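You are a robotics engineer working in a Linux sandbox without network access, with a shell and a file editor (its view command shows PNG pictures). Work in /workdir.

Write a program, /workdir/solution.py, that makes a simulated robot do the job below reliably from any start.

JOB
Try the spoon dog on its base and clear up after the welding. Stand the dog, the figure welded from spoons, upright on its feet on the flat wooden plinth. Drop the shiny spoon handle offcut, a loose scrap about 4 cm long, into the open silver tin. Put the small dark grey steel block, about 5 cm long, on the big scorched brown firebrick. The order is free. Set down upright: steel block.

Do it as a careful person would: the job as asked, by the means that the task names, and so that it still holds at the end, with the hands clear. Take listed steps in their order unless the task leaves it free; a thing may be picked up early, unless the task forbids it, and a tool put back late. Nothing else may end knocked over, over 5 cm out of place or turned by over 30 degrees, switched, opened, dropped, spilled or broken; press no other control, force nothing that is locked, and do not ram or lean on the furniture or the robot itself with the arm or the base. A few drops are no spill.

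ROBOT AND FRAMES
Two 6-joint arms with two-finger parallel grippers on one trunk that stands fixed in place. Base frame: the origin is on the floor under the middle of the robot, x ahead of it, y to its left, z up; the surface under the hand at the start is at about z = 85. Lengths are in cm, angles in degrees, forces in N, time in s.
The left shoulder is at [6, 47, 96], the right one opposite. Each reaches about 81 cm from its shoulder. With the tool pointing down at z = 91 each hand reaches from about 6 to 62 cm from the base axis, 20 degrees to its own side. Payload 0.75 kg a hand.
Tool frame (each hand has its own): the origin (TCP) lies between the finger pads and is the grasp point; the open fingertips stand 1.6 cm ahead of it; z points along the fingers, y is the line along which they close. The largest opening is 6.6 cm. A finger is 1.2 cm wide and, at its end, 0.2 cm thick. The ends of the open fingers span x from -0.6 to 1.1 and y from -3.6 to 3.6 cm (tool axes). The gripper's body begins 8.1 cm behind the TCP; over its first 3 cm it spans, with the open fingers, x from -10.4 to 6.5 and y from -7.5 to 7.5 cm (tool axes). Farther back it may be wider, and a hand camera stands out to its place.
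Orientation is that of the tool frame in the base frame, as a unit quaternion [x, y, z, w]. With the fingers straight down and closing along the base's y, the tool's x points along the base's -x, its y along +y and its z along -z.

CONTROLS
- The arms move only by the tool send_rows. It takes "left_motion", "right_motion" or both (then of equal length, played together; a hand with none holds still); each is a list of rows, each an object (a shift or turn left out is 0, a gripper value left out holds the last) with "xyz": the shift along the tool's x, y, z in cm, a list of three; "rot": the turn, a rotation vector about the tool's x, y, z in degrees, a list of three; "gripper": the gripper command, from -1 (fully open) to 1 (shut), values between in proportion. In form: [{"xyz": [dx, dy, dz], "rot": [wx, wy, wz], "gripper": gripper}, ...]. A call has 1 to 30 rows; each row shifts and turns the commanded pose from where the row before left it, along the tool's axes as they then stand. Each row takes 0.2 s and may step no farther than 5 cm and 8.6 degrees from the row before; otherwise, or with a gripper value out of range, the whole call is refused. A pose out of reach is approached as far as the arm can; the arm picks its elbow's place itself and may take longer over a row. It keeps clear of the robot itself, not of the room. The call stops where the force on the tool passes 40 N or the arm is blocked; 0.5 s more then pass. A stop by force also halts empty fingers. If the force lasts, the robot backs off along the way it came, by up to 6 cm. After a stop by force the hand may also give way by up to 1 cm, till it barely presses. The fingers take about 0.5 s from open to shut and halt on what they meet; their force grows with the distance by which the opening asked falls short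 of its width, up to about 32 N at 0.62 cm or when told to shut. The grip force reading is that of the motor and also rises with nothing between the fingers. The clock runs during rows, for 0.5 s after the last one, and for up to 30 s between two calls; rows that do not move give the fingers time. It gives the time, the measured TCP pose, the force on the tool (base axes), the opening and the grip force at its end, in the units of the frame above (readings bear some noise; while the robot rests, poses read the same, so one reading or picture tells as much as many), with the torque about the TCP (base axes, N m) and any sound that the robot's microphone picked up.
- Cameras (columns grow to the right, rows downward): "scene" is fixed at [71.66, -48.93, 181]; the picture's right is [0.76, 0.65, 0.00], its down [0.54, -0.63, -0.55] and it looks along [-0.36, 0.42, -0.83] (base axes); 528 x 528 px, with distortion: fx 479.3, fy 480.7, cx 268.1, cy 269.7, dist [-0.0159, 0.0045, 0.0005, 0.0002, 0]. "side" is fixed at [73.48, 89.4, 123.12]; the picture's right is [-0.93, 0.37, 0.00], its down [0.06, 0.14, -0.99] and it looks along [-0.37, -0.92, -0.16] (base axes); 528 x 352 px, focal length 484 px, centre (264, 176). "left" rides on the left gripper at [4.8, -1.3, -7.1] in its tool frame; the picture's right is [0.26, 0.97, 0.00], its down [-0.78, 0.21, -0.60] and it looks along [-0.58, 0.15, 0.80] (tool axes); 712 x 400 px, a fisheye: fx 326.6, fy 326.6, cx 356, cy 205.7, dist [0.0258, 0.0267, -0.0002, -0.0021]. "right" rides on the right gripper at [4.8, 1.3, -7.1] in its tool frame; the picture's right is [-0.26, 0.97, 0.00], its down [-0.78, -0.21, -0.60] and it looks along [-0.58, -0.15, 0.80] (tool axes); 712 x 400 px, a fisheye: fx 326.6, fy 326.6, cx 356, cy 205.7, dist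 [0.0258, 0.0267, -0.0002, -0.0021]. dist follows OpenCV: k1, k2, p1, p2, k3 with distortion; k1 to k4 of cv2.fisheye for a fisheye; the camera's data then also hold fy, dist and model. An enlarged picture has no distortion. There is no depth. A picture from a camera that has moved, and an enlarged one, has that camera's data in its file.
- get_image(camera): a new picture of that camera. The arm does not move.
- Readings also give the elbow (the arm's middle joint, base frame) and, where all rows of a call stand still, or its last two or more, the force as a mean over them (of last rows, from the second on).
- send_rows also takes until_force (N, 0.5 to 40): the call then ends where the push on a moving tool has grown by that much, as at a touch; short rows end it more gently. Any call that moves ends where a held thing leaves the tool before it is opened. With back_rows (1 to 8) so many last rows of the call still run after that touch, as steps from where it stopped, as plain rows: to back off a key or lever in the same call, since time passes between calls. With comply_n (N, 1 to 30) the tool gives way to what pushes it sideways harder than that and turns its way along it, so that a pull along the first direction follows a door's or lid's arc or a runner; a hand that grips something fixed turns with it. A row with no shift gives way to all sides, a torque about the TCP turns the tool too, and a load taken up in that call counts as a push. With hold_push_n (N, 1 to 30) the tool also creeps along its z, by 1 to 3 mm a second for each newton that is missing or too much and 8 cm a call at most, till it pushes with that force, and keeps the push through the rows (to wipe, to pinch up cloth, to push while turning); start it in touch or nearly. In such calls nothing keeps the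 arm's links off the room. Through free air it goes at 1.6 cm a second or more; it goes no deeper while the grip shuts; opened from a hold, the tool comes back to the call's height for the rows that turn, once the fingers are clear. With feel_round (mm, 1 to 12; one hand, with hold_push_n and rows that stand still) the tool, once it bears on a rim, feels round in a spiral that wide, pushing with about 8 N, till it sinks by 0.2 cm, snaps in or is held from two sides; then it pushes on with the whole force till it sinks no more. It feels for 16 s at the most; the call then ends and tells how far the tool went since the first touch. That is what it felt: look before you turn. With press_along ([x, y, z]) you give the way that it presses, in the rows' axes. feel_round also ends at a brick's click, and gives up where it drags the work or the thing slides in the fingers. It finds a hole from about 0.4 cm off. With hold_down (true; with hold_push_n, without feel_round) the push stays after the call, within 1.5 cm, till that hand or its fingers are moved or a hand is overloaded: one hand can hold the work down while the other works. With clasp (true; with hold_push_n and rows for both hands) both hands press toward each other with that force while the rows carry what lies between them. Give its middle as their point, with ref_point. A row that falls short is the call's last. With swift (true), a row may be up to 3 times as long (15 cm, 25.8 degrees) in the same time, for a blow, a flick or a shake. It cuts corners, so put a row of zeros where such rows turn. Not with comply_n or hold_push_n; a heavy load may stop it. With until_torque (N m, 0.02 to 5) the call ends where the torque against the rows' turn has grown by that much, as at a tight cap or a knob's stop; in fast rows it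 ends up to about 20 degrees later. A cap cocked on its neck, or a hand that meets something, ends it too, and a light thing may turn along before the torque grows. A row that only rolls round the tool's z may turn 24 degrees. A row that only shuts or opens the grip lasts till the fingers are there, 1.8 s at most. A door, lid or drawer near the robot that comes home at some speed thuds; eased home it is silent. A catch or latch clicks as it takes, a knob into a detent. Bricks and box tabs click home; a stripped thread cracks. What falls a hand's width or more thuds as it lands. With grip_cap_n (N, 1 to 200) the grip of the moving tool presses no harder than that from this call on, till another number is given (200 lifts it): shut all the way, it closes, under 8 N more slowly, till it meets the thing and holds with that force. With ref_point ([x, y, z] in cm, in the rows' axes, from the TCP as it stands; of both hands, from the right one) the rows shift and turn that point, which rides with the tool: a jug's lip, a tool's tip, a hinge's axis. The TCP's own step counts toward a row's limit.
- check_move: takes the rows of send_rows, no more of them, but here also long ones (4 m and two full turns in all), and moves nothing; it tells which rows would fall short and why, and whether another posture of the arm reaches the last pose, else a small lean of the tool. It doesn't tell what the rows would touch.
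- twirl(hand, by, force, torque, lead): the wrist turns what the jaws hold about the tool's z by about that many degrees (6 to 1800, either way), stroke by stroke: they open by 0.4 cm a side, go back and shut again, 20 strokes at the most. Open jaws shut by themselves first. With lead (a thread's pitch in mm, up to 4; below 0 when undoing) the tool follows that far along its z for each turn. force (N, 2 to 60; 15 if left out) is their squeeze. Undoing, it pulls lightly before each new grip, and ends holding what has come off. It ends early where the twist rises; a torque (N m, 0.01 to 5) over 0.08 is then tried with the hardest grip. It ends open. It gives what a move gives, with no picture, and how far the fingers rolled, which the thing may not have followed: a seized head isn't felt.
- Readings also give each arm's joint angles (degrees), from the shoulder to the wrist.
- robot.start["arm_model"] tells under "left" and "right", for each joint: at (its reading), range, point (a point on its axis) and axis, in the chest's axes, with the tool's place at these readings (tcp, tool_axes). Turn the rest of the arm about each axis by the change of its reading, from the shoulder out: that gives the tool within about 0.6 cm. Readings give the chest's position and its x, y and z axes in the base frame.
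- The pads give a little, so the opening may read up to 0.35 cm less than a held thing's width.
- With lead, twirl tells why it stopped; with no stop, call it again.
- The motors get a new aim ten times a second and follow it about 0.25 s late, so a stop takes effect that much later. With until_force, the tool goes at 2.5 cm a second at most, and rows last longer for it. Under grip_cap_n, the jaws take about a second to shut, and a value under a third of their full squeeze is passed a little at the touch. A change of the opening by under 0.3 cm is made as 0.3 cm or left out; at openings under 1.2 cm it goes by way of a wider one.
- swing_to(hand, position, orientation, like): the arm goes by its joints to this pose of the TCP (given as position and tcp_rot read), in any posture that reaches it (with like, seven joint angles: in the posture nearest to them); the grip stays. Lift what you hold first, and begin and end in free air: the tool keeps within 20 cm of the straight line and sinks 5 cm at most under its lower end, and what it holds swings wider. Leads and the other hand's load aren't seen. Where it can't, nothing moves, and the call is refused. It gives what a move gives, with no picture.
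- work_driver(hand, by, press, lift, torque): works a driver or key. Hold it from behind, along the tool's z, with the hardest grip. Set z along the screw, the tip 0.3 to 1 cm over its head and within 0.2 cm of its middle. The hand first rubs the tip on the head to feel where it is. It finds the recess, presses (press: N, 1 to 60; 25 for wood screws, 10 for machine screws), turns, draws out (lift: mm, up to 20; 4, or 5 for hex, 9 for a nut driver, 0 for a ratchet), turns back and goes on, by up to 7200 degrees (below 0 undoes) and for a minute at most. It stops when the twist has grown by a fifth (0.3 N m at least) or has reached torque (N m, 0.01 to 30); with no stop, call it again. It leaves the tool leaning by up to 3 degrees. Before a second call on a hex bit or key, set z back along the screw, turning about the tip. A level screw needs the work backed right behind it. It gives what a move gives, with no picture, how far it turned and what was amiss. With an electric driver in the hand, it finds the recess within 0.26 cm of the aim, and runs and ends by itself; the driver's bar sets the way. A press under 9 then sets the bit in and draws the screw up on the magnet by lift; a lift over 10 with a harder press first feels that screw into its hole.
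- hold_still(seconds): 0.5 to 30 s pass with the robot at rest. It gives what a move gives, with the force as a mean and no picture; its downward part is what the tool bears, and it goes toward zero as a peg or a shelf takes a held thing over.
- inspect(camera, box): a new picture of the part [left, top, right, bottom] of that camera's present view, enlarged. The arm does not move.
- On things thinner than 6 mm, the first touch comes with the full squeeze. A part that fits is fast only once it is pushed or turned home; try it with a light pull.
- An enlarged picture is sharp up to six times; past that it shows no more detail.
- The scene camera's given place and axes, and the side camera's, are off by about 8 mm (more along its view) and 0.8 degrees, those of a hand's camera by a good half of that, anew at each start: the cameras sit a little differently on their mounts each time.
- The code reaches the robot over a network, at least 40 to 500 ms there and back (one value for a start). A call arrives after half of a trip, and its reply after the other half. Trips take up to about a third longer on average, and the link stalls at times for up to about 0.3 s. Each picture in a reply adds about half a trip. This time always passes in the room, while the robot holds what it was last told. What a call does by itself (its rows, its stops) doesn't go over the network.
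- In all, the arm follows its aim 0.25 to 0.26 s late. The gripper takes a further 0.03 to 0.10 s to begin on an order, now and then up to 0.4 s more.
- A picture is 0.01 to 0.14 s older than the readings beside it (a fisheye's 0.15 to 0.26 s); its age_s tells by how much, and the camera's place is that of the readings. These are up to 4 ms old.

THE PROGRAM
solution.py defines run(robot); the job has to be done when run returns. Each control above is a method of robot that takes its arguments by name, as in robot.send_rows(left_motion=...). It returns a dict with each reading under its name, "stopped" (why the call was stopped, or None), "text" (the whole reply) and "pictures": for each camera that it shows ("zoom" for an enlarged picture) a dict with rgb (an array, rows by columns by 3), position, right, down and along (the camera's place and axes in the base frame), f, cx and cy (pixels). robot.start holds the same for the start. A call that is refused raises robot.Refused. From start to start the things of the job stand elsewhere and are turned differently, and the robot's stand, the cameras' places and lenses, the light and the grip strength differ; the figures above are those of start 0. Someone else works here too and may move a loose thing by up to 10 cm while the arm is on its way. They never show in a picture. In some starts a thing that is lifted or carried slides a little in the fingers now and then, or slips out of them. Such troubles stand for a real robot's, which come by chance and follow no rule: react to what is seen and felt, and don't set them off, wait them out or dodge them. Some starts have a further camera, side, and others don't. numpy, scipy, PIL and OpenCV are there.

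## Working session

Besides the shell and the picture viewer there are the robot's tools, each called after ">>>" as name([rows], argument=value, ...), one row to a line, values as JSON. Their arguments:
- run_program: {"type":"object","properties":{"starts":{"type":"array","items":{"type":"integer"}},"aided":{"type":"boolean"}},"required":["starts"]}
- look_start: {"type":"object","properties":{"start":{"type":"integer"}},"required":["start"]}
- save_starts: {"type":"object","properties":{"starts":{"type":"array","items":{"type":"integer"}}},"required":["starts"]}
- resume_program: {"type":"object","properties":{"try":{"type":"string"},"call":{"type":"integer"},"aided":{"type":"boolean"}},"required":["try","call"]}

Start 0 reads:
t: 0.0
left_position: [30.05, 47.04, 115.75]
left_tcp_rot: [0.001, 1.0, 0.0, -0.004]
left_force: [-0.4, 0.3, -0.4]
left_moment: [0.0, -0.05, 0.02]
left_finger_gap: 6.59
left_grip_force: 0.0
left_joint angles: [-0.1, -19.2, 0.0, 90.9, 0.0, 108.9, -0.2]
left_elbow: [1.69, 46.99, 126.32]
right_position: [30.43, -18.24, 115.22]
right_tcp_rot: [-0.001, 1.0, -0.003, -0.004]
right_force: [0.0, 0.2, 0.0]
right_moment: [0.04, 0.0, 0.01]
right_finger_gap: 6.59
right_grip_force: 0.0
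right_joint angles: [49.6, 7.2, 0.0, 62.9, 0.2, 110.3, 49.4]
right_elbow: [12.31, -39.58, 125.01]
chest position: [0.0, -0.01, 96.01]
chest axes: [[1.0, 0.0, 0.0], [0.0, 1.0, 0.0], [0.0, 0.0, 1.0]]
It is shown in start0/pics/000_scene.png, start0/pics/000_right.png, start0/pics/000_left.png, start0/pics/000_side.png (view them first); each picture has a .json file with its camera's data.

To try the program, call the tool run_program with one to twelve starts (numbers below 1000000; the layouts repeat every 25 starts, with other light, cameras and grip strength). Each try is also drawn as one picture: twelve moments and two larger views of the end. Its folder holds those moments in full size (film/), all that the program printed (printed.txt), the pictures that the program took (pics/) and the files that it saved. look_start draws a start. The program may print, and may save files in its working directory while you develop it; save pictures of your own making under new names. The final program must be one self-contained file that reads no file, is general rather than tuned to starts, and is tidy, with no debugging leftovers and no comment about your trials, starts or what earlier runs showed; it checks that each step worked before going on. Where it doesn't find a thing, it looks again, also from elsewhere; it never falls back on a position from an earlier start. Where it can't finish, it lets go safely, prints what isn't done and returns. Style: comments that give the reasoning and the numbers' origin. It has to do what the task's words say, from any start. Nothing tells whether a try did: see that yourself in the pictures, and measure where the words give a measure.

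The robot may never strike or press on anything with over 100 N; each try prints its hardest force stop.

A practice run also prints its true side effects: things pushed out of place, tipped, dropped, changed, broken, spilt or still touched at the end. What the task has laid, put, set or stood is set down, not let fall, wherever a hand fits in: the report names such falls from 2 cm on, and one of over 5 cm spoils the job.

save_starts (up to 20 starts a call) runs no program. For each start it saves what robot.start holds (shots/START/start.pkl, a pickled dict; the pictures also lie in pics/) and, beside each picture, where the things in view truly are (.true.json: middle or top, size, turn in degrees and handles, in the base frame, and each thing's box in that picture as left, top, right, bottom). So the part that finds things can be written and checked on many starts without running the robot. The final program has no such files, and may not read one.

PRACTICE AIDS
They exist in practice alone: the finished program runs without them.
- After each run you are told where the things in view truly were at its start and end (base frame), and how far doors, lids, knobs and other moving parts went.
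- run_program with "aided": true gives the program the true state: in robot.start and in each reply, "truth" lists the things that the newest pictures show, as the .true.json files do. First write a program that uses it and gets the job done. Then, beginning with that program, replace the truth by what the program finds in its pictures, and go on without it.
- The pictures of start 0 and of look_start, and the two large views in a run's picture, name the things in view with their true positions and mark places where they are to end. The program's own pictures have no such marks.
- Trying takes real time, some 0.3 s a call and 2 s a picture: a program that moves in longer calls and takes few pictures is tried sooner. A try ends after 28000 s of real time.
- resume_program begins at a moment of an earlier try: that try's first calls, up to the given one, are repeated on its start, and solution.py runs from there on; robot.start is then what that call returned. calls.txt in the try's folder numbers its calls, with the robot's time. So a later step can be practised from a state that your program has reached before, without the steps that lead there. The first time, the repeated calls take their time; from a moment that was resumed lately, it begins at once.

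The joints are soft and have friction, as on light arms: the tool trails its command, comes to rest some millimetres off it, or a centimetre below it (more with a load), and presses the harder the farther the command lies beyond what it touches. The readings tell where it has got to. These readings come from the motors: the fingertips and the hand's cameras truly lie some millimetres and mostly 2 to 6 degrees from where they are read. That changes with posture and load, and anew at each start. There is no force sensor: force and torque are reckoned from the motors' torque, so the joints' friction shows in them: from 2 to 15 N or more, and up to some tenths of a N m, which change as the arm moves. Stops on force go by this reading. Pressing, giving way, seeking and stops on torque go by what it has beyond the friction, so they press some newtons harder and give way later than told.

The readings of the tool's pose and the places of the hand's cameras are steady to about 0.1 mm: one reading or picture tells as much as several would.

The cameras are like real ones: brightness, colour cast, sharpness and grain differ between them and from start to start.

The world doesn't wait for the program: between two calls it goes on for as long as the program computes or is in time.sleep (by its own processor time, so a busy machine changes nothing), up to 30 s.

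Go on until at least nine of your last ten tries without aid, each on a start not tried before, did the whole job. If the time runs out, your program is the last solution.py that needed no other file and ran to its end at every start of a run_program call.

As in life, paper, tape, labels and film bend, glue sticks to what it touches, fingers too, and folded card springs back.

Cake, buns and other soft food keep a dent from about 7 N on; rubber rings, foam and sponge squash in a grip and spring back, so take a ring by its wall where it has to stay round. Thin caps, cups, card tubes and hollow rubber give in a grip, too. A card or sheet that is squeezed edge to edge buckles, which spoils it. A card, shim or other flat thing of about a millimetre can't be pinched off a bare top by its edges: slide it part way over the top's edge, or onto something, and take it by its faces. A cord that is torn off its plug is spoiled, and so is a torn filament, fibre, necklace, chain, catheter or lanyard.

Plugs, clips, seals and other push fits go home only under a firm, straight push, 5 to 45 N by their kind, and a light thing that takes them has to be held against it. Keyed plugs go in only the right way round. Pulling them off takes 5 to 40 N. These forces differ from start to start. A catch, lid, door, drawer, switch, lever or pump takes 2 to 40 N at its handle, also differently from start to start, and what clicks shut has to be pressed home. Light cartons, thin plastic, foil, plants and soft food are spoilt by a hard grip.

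```bash
cd /workdir; ls -laR . | head -50; for f in start0/pics/*.json; do echo $f; cat $f; echo; done; nproc; free -g; python3 -c "import cv2, numpy, scipy; print(cv2.__version__, numpy.__version__, scipy.__version__)"; python3 --version; pip list 2>/dev/null
```

```text
.:
total 16
drwxr-xr-x  4 agent agent 4096 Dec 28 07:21 .
drwxr-xr-x 22 root  root  4096 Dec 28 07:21 ..
drwxr-xr-x  2 agent agent 4096 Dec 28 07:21 pics
drwxr-xr-x  3 agent agent 4096 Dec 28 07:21 start0

./pics:
total 8
drwxr-xr-x 2 agent agent 4096 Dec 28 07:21 .
drwxr-xr-x 4 agent agent 4096 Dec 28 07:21 ..

./start0:
total 12
drwxr-xr-x 3 agent agent 4096 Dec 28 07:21 .
drwxr-xr-x 4 agent agent 4096 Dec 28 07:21 ..
drwxr-xr-x 2 agent agent 4096 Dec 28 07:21 pics

./start0/pics:
total 1584
drwxr-xr-x 2 agent agent   4096 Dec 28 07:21 .
drwxr-xr-x 3 agent agent   4096 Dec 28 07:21 ..
-rw-r--r-- 1 agent agent    273 Jan  1  1970 000_left.json
-rw-r--r-- 1 agent agent 457047 Jan  1  1970 000_left.png
-rw-r--r-- 1 agent agent    275 Jan  1  1970 000_right.json
-rw-r--r-- 1 agent agent 403503 Jan  1  1970 000_right.png
-rw-r--r-- 1 agent agent    272 Jan  1  1970 000_scene.json
-rw-r--r-- 1 agent agent 412079 Jan  1  1970 000_scene.png
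-rw-r--r-- 1 agent agent    193 Jan  1  1970 000_side.json
-rw-r--r-- 1 agent agent 318198 Jan  1  1970 000_side.png
start0/pics/000_left.json
{"position": [25.33, 45.79, 122.96], "right": [-0.2535, 0.9674, 0.0013], "down": [0.7811, 0.2039, 0.5901], "along": [0.5706, 0.1507, -0.8073], "f": 326.6, "cx": 356.0, "cy": 205.7, "fy": 326.6, "dist": [0.0258, 0.0267, -0.0002, -0.0021], "model": "fisheye", "age_s": 0.196}
start0/pics/000_right.json
{"position": [25.68, -16.92, 122.25], "right": [0.2545, 0.967, -0.0059], "down": [0.7799, -0.2016, 0.5925], "along": [0.5718, -0.1554, -0.8055], "f": 326.6, "cx": 356.0, "cy": 205.7, "fy": 326.6, "dist": [0.0258, 0.0267, -0.0002, -0.0021], "model": "fisheye", "age_s": 0.204}
start0/pics/000_scene.json
{"position": [71.66, -48.93, 181.0], "right": [0.7571, 0.6533, 0.0], "down": [0.5443, -0.6307, -0.5532], "along": [-0.3614, 0.4188, -0.833], "f": 479.3, "cx": 268.1, "cy": 269.7, "fy": 480.7, "dist": [-0.0159, 0.0045, 0.0005, 0.0002, 0], "model": "radial", "age_s": 0.036}
start0/pics/000_side.json
{"position": [73.48, 89.4, 123.12], "right": [-0.9277, 0.3734, 0.0], "down": [0.058, 0.144, -0.9879], "along": [-0.3689, -0.9164, -0.1552], "f": 483.6, "cx": 264.0, "cy": 176.0, "age_s": 0.041}
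2
               total        used        free      shared  buff/cache   available
Mem:               3           0           3           0           0           3
Swap:              0           0           0
4.12.0 2.3.5 1.16.1
Python 3.13.15
```

View /workdir/start0/pics/000_scene.png

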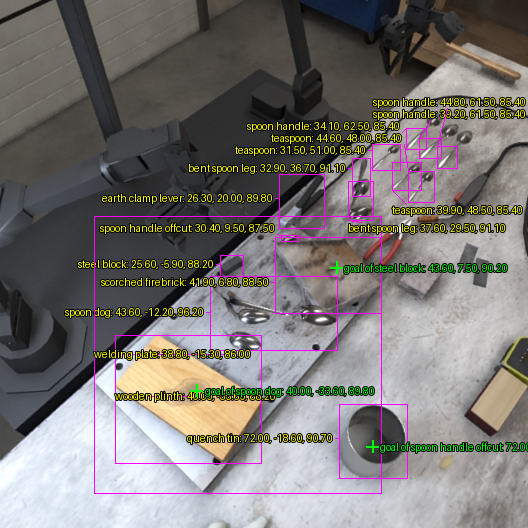

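View /workdir/start0/pics/000_right.png

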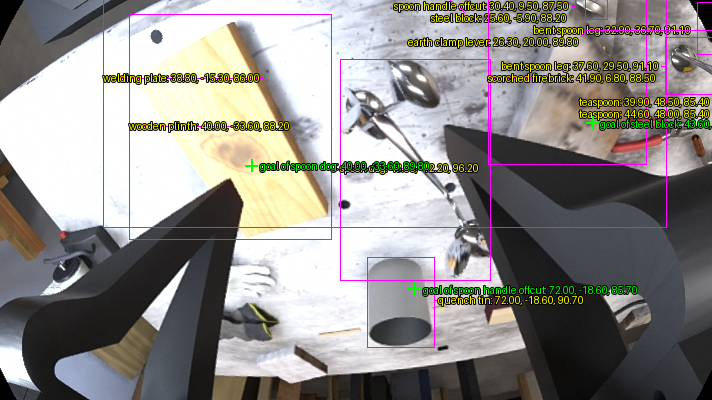

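View /workdir/start0/pics/000_left.png

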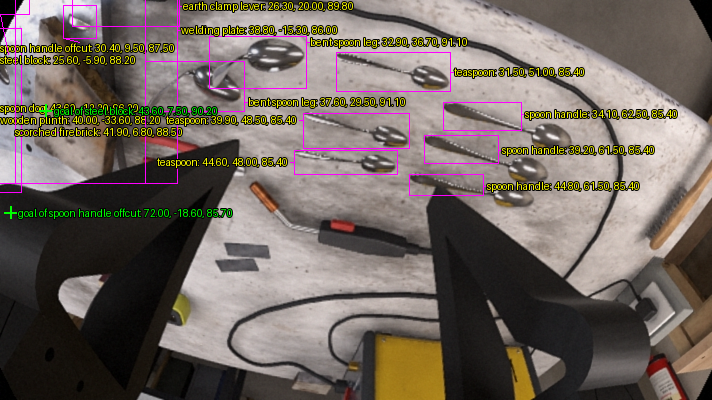

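View /workdir/start0/pics/000_side.png

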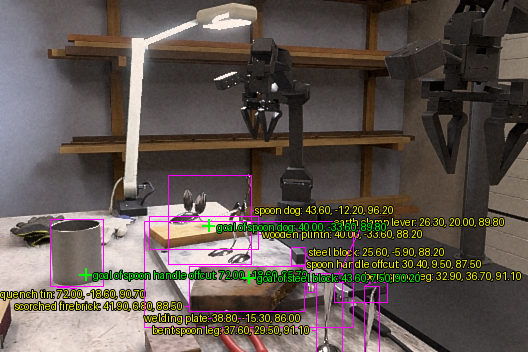

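>>> save_starts(starts=[0,1,2,3,4,5,6,7,8,9,10,11,12,13,14,15,16,17,18,19])

```text
shots/0: start.pkl, pics/000_scene.true.json, pics/000_right.true.json, pics/000_left.true.json, pics/000_side.true.json
shots/1: start.pkl, pics/000_scene.true.json, pics/000_right.true.json, pics/000_left.true.json, pics/000_side.true.json
shots/2: start.pkl, pics/000_scene.true.json, pics/000_right.true.json, pics/000_left.true.json, pics/000_side.true.json
shots/3: start.pkl, pics/000_scene.true.json, pics/000_right.true.json, pics/000_left.true.json, pics/000_side.true.json
shots/4: start.pkl, pics/000_scene.true.json, pics/000_right.true.json, pics/000_left.true.json, pics/000_side.true.json
shots/5: start.pkl, pics/000_scene.true.json, pics/000_right.true.json, pics/000_left.true.json, pics/000_side.true.json
shots/6: start.pkl, pics/000_scene.true.json, pics/000_right.true.json, pics/000_left.true.json, pics/000_side.true.json
shots/7: start.pkl, pics/000_scene.true.json, pics/000_right.true.json, pics/000_left.true.json, pics/000_side.true.json
shots/8: start.pkl, pics/000_scene.true.json, pics/000_right.true.json, pics/000_left.true.json, pics/000_side.true.json
shots/9: start.pkl, pics/000_scene.true.json, pics/000_right.true.json, pics/000_left.true.json, pics/000_side.true.json
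shots/10: start.pkl, pics/000_scene.true.json, pics/000_right.true.json, pics/000_left.true.json, pics/000_side.true.json
shots/11: start.pkl, pics/000_scene.true.json, pics/000_right.true.json, pics/000_left.true.json, pics/000_side.true.json
shots/12: start.pkl, pics/000_scene.true.json, pics/000_right.true.json, pics/000_left.true.json, pics/000_side.true.json
shots/13: start.pkl, pics/000_scene.true.json, pics/000_right.true.json, pics/000_left.true.json, pics/000_side.true.json
shots/14: start.pkl, pics/000_scene.true.json, pics/000_right.true.json, pics/000_left.true.json, pics/000_side.true.json
shots/15: start.pkl, pics/000_scene.true.json, pics/000_right.true.json, pics/000_left.true.json, pics/000_side.true.json
shots/16: start.pkl, pics/000_scene.true.json, pics/000_right.true.json, pics/000_left.true.json, pics/000_side.true.json
shots/17: start.pkl, pics/000_scene.true.json, pics/000_right.true.json, pics/000_left.true.json, pics/000_side.true.json
shots/18: start.pkl, pics/000_scene.true.json, pics/000_right.true.json, pics/000_left.true.json, pics/000_side.true.json
shots/19: start.pkl, pics/000_scene.true.json, pics/000_right.true.json, pics/000_left.true.json, pics/000_side.true.json
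```

```bash
cd /workdir; ls -R shots/0; cat shots/0/pics/000_scene.true.json; echo; python3 -c "
import pickle
d=pickle.load(open('shots/0/start.pkl','rb'))
for k,v in d.items():
    if k=='pictures':
        for c,p in v.items(): print(c,{a:(b.shape if hasattr(b,'shape') and b.ndim>1 else b) for a,b in p.items()})
    else: print(k,':',v)
"
```

```text
shots/0:
pics
start.pkl

shots/0/pics:
000_left.json
000_left.png
000_left.true.json
000_right.json
000_right.png
000_right.true.json
000_scene.json
000_scene.png
000_scene.true.json
000_side.json
000_side.png
000_side.true.json
{"time_s": 0.0, "things": [{"name": "spoon dog", "centre": [43.6, -12.2, 96.2], "size": [24.4, 10.4, 18.4], "yaw": -152.0, "tilt": 0, "foot_top_z": [87.0, 105.4], "box": [210, 276, 337, 350]}, {"name": "wooden plinth", "centre": [40.0, -33.6, 88.2], "size": [26.0, 13.0, 2.5], "yaw": -172.0, "tilt": 0, "foot_top_z": [87.0, 89.5], "box": [115, 335, 261, 463]}, {"name": "spoon handle offcut", "centre": [30.4, 9.5, 87.5], "size": [4.2, 1.1, 1.1], "yaw": -112.0, "tilt": 6, "foot_top_z": [86.9, 88.1], "box": [281, 235, 298, 241]}, {"name": "quench tin", "centre": [72.0, -18.6, 90.7], "size": [10.0, 10.0, 11.5], "yaw": 3.0, "tilt": 0, "foot_top_z": [85.0, 96.5], "box": [339, 404, 407, 478]}, {"name": "steel block", "centre": [25.6, -5.9, 88.2], "size": [2.0, 5.0, 2.4], "yaw": -11.0, "tilt": 0, "foot_top_z": [87.0, 89.4], "box": [220, 255, 243, 276]}, {"name": "scorched firebrick", "centre": [41.9, 6.8, 88.5], "size": [19.2, 25.8, 3.0], "yaw": -90.0, "tilt": 0, "foot_top_z": [87.0, 89.9], "box": [275, 237, 381, 313]}, {"name": "bent spoon leg", "centre": [32.9, 36.7, 91.1], "size": [7.7, 4.1, 12.1], "yaw": -80.0, "tilt": 0, "foot_top_z": [85.0, 97.1], "box": [352, 158, 370, 196]}, {"name": "welding plate",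 "centre": [38.8, -15.3, 86.0], "size": [57.4, 30.9, 2.0], "yaw": -90.0, "tilt": 0, "foot_top_z": [85.0, 87.0], "box": [94, 216, 381, 493]}, {"name": "teaspoon", "centre": [31.5, 51.0, 85.4], "size": [13.6, 2.8, 0.7], "yaw": -90.0, "tilt": 0, "foot_top_z": [85.0, 85.7], "box": [372, 144, 400, 170]}, {"name": "teaspoon", "centre": [39.9, 48.5, 85.4], "size": [13.6, 2.8, 0.7], "yaw": -93.0, "tilt": 0, "foot_top_z": [85.0, 85.7], "box": [392, 162, 421, 190]}, {"name": "bent spoon leg", "centre": [37.6, 29.5, 91.1], "size": [7.7, 4.1, 12.1], "yaw": -110.0, "tilt": 0, "foot_top_z": [85.0, 97.1], "box": [348, 181, 373, 220]}, {"name": "teaspoon", "centre": [44.6, 48.0, 85.4], "size": [13.6, 2.8, 0.7], "yaw": -86.0, "tilt": 0, "foot_top_z": [85.0, 85.7], "box": [408, 171, 434, 202]}, {"name": "spoon handle", "centre": [34.1, 62.5, 85.4], "handles": [[34.2, 61.0, 85.4]], "moves": "turns", "axis": [-1.0, -0.02, 0.0], "pivot": [34.0, 68.8, 85.4], "now": 0.0, "shut_open": [0.0, 90.0], "box": [406, 128, 426, 149]}, {"name": "spoon handle", "centre": [39.2, 61.5, 85.4], "handles": [[39.2, 60.0, 85.4]], "moves": "turns", "axis": [-1.0, 0.03, 0.0], "pivot": [39.4, 67.8, 85.4], "now": 0.0, "shut_open": [0.0, 90.0], "box": [419, 138, 441, 158]}, {"name": "spoon handle", "centre": [44.8, 61.5, 85.4], "handles": [[44.8, 60.0, 85.4]], "moves": "turns", "axis": [-1.0, -0.03, 0.0], "pivot": [44.6, 67.8, 85.4], "now": 0.0, "shut_open": [0.0, 90.0], "box": [437, 146, 457, 168]}, {"name": "earth clamp lever", "centre": [26.3, 20.0, 89.8], "handles": [[26.3, 24.4, 92.2]], "moves": "turns", "axis": [-1.0, 0.0, 0.0], "pivot": [25.4, 15.4, 86.8], "now": -1.0, "shut_open": [0.0, 22.0], "box": [279, 174, 324, 228]}]}
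stopped : None
text : t: 0.0
left_position: [30.05, 47.04, 115.75]
left_tcp_rot: [0.001, 1.0, 0.0, -0.004]
left_force: [-0.4, 0.3, -0.4]
left_moment: [0.0, -0.05, 0.02]
left_finger_gap: 6.59
left_grip_force: 0.0
left_joint angles: [-0.1, -19.2, 0.0, 90.9, 0.0, 108.9, -0.2]
left_elbow: [1.69, 46.99, 126.32]
right_position: [30.43, -18.24, 115.22]
right_tcp_rot: [-0.001, 1.0, -0.003, -0.004]
right_force: [0.0, 0.2, 0.0]
right_moment: [0.04, 0.0, 0.01]
right_finger_gap: 6.59
right_grip_force: 0.0
right_joint angles: [49.6, 7.2, 0.0, 62.9, 0.2, 110.3, 49.4]
right_elbow: [12.31, -39.58, 125.01]
chest position: [0.0, -0.01, 96.01]
chest axes: [[1.0, 0.0, 0.0], [0.0, 1.0, 0.0], [0.0, 0.0, 1.0]]
t : 0.0
left_position : [30.05, 47.04, 115.75]
left_tcp_rot : [0.001, 1.0, 0.0, -0.004]
left_force : [-0.4, 0.3, -0.4]
left_moment : [0.0, -0.05, 0.02]
left_finger_gap : 6.59
left_grip_force : 0.0
left_joint angles : [-0.1, -19.2, 0.0, 90.9, 0.0, 108.9, -0.2]
left_elbow : [1.69, 46.99, 126.32]
right_position : [30.43, -18.24, 115.22]
right_tcp_rot : [-0.001, 1.0, -0.003, -0.004]
right_force : [0.0, 0.2, 0.0]
right_moment : [0.04, 0.0, 0.01]
right_finger_gap : 6.59
right_grip_force : 0.0
right_joint angles : [49.6, 7.2, 0.0, 62.9, 0.2, 110.3, 49.4]
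right_elbow : [12.31, -39.58, 125.01]
chest position : [0.0, -0.01, 96.01]
chest axes : [[1.0, 0.0, 0.0], [0.0, 1.0, 0.0], [0.0, 0.0, 1.0]]
scene {'position': array([ 71.66, -48.93, 181.  ]), 'right': array([0.7571, 0.6533, 0.    ]), 'down': array([ 0.5443, -0.6307, -0.5532]), 'along': array([-0.3614,  0.4188, -0.833 ]), 'f': 479.3, 'cx': 268.1, 'cy': 269.7, 'fy': 480.7, 'dist': array([-0.0159,  0.0045,  0.0005,  0.0002,  0.    ]), 'model': 'radial', 'age_s': 0.036, 'rgb': (528, 528, 3)}
right {'position': array([ 25.68, -16.92, 122.25]), 'right': array([ 0.2545,  0.967 , -0.0059]), 'down': array([ 0.7799, -0.2016,  0.5925]), 'along': array([ 0.5718, -0.1554, -0.8055]), 'f': 326.6, 'cx': 356.0, 'cy': 205.7, 'fy': 326.6, 'dist': array([ 0.0258,  0.0267, -0.0002, -0.0021]), 'model': 'fisheye', 'age_s': 0.204, 'rgb': (400, 712, 3)}
left {'position': array([ 25.33,  45.79, 122.96]), 'right': array([-0.2535,  0.9674,  0.0013]), 'down': array([0.7811, 0.2039, 0.5901]), 'along': array([ 0.5706,  0.1507, -0.8073]), 'f': 326.6, 'cx': 356.0, 'cy': 205.7, 'fy': 326.6, 'dist': array([ 0.0258,  0.0267, -0.0002, -0.0021]), 'model': 'fisheye', 'age_s': 0.196, 'rgb': (400, 712, 3)}
side {'position': array([ 73.48,  89.4 , 123.12]), 'right': array([-0.9277,  0.3734,  0.    ]), 'down': array([ 0.058 ,  0.144 , -0.9879]), 'along': array([-0.3689, -0.9164, -0.1552]), 'f': 483.6, 'cx': 264.0, 'cy': 176.0, 'age_s': 0.041, 'rgb': (352, 528, 3)}
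arm_model : {'left': {'at': [-0.08, -19.22, 0.0, 90.88, 0.05, 108.89, -0.19], 'range': [[-175.0, 175.0], [-104.0, 70.0], [0.0, 0.0], [2.0, 178.0], [-175.0, 175.0], [-105.0, 126.0], [-175.0, 175.0]], 'point': [[6.0, 47.0, -4.81], [6.0, 47.0, 0.0], [6.0, 47.0, 0.0], [1.75, 46.99, 30.29], [20.73, 47.02, 36.58], [30.22, 47.03, 39.73], [30.12, 47.02, 29.25]], 'axis': [[0.0, 0.0, -1.0], [-0.0013, 1.0, 0.0], [0.0, 0.0, 0.0], [-0.0013, 1.0, 0.0], [-0.9492, -0.0013, -0.3147], [-0.0011, 1.0, -0.0007], [0.0096, 0.0008, 1.0]], 'slides': [False, False, False, False, False, False, False], 'tcp': [30.04, 47.02, 19.75], 'tool_axes': [[-1.0, 0.0015, 0.0088], [0.0015, 1.0, -0.0008], [-0.0088, -0.0008, -1.0]]}, 'right': {'at': [49.56, 7.22, 0.0, 62.94, 0.17, 110.33, 49.42], 'range': [[-175.0, 175.0], [-104.0, 70.0], [0.0, 0.0], [2.0, 178.0], [-175.0, 175.0], [-105.0, 126.0], [-175.0, 175.0]], 'point': [[6.0, -47.0, -4.8], [6.0, -47.0, 0.0], [6.0, -47.0, 0.0], [12.28, -39.63, 29.01], [24.48, -25.31, 35.8], [30.58, -18.15, 39.19], [30.5, -18.2, 28.72]], 'axis': [[0.0, 0.0, 1.0], [-0.7611, 0.6487, 0.0], [0.0, 0.0, 0.0], [-0.7611, 0.6487, 0.0], [0.6102, 0.7159, 0.3393], [-0.7617, 0.6479, 0.0028], [-0.0078, -0.0048, -1.0]], 'slides': [False, False, False, False, False, False, False], 'tcp': [30.44, -18.25, 19.22], 'tool_axes': [[-1.0, -0.0026, 0.007], [-0.0026, 1.0, -0.0047], [-0.007, -0.0047, -1.0]]}}
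```

>>> save_starts(starts=[20,21,22,23,24,25,26,27,28,29,30,31,32,33,34,35,36,37,38,39])

```text
shots/20: start.pkl, pics/000_scene.true.json, pics/000_right.true.json, pics/000_left.true.json, pics/000_side.true.json
shots/21: start.pkl, pics/000_scene.true.json, pics/000_right.true.json, pics/000_left.true.json, pics/000_side.true.json
shots/22: start.pkl, pics/000_scene.true.json, pics/000_right.true.json, pics/000_left.true.json, pics/000_side.true.json
shots/23: start.pkl, pics/000_scene.true.json, pics/000_right.true.json, pics/000_left.true.json, pics/000_side.true.json
shots/24: start.pkl, pics/000_scene.true.json, pics/000_right.true.json, pics/000_left.true.json, pics/000_side.true.json
shots/25: start.pkl, pics/000_scene.true.json, pics/000_right.true.json, pics/000_left.true.json, pics/000_side.true.json
shots/26: start.pkl, pics/000_scene.true.json, pics/000_right.true.json, pics/000_left.true.json, pics/000_side.true.json
shots/27: start.pkl, pics/000_scene.true.json, pics/000_right.true.json, pics/000_left.true.json, pics/000_side.true.json
shots/28: start.pkl, pics/000_scene.true.json, pics/000_right.true.json, pics/000_left.true.json, pics/000_side.true.json
shots/29: start.pkl, pics/000_scene.true.json, pics/000_right.true.json, pics/000_left.true.json, pics/000_side.true.json
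shots/30: start.pkl, pics/000_scene.true.json, pics/000_right.true.json, pics/000_left.true.json, pics/000_side.true.json
shots/31: start.pkl, pics/000_scene.true.json, pics/000_right.true.json, pics/000_left.true.json, pics/000_side.true.json
shots/32: start.pkl, pics/000_scene.true.json, pics/000_right.true.json, pics/000_left.true.json, pics/000_side.true.json
shots/33: start.pkl, pics/000_scene.true.json, pics/000_right.true.json, pics/000_left.true.json, pics/000_side.true.json
shots/34: start.pkl, pics/000_scene.true.json, pics/000_right.true.json, pics/000_left.true.json, pics/000_side.true.json
shots/35: start.pkl, pics/000_scene.true.json, pics/000_right.true.json, pics/000_left.true.json, pics/000_side.true.json
shots/36: start.pkl, pics/000_scene.true.json, pics/000_right.true.json, pics/000_left.true.json, pics/000_side.true.json
shots/37: start.pkl, pics/000_scene.true.json, pics/000_right.true.json, pics/000_left.true.json, pics/000_side.true.json
shots/38: start.pkl, pics/000_scene.true.json, pics/000_right.true.json, pics/000_left.true.json, pics/000_side.true.json
shots/39: start.pkl, pics/000_scene.true.json, pics/000_right.true.json, pics/000_left.true.json, pics/000_side.true.json
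```

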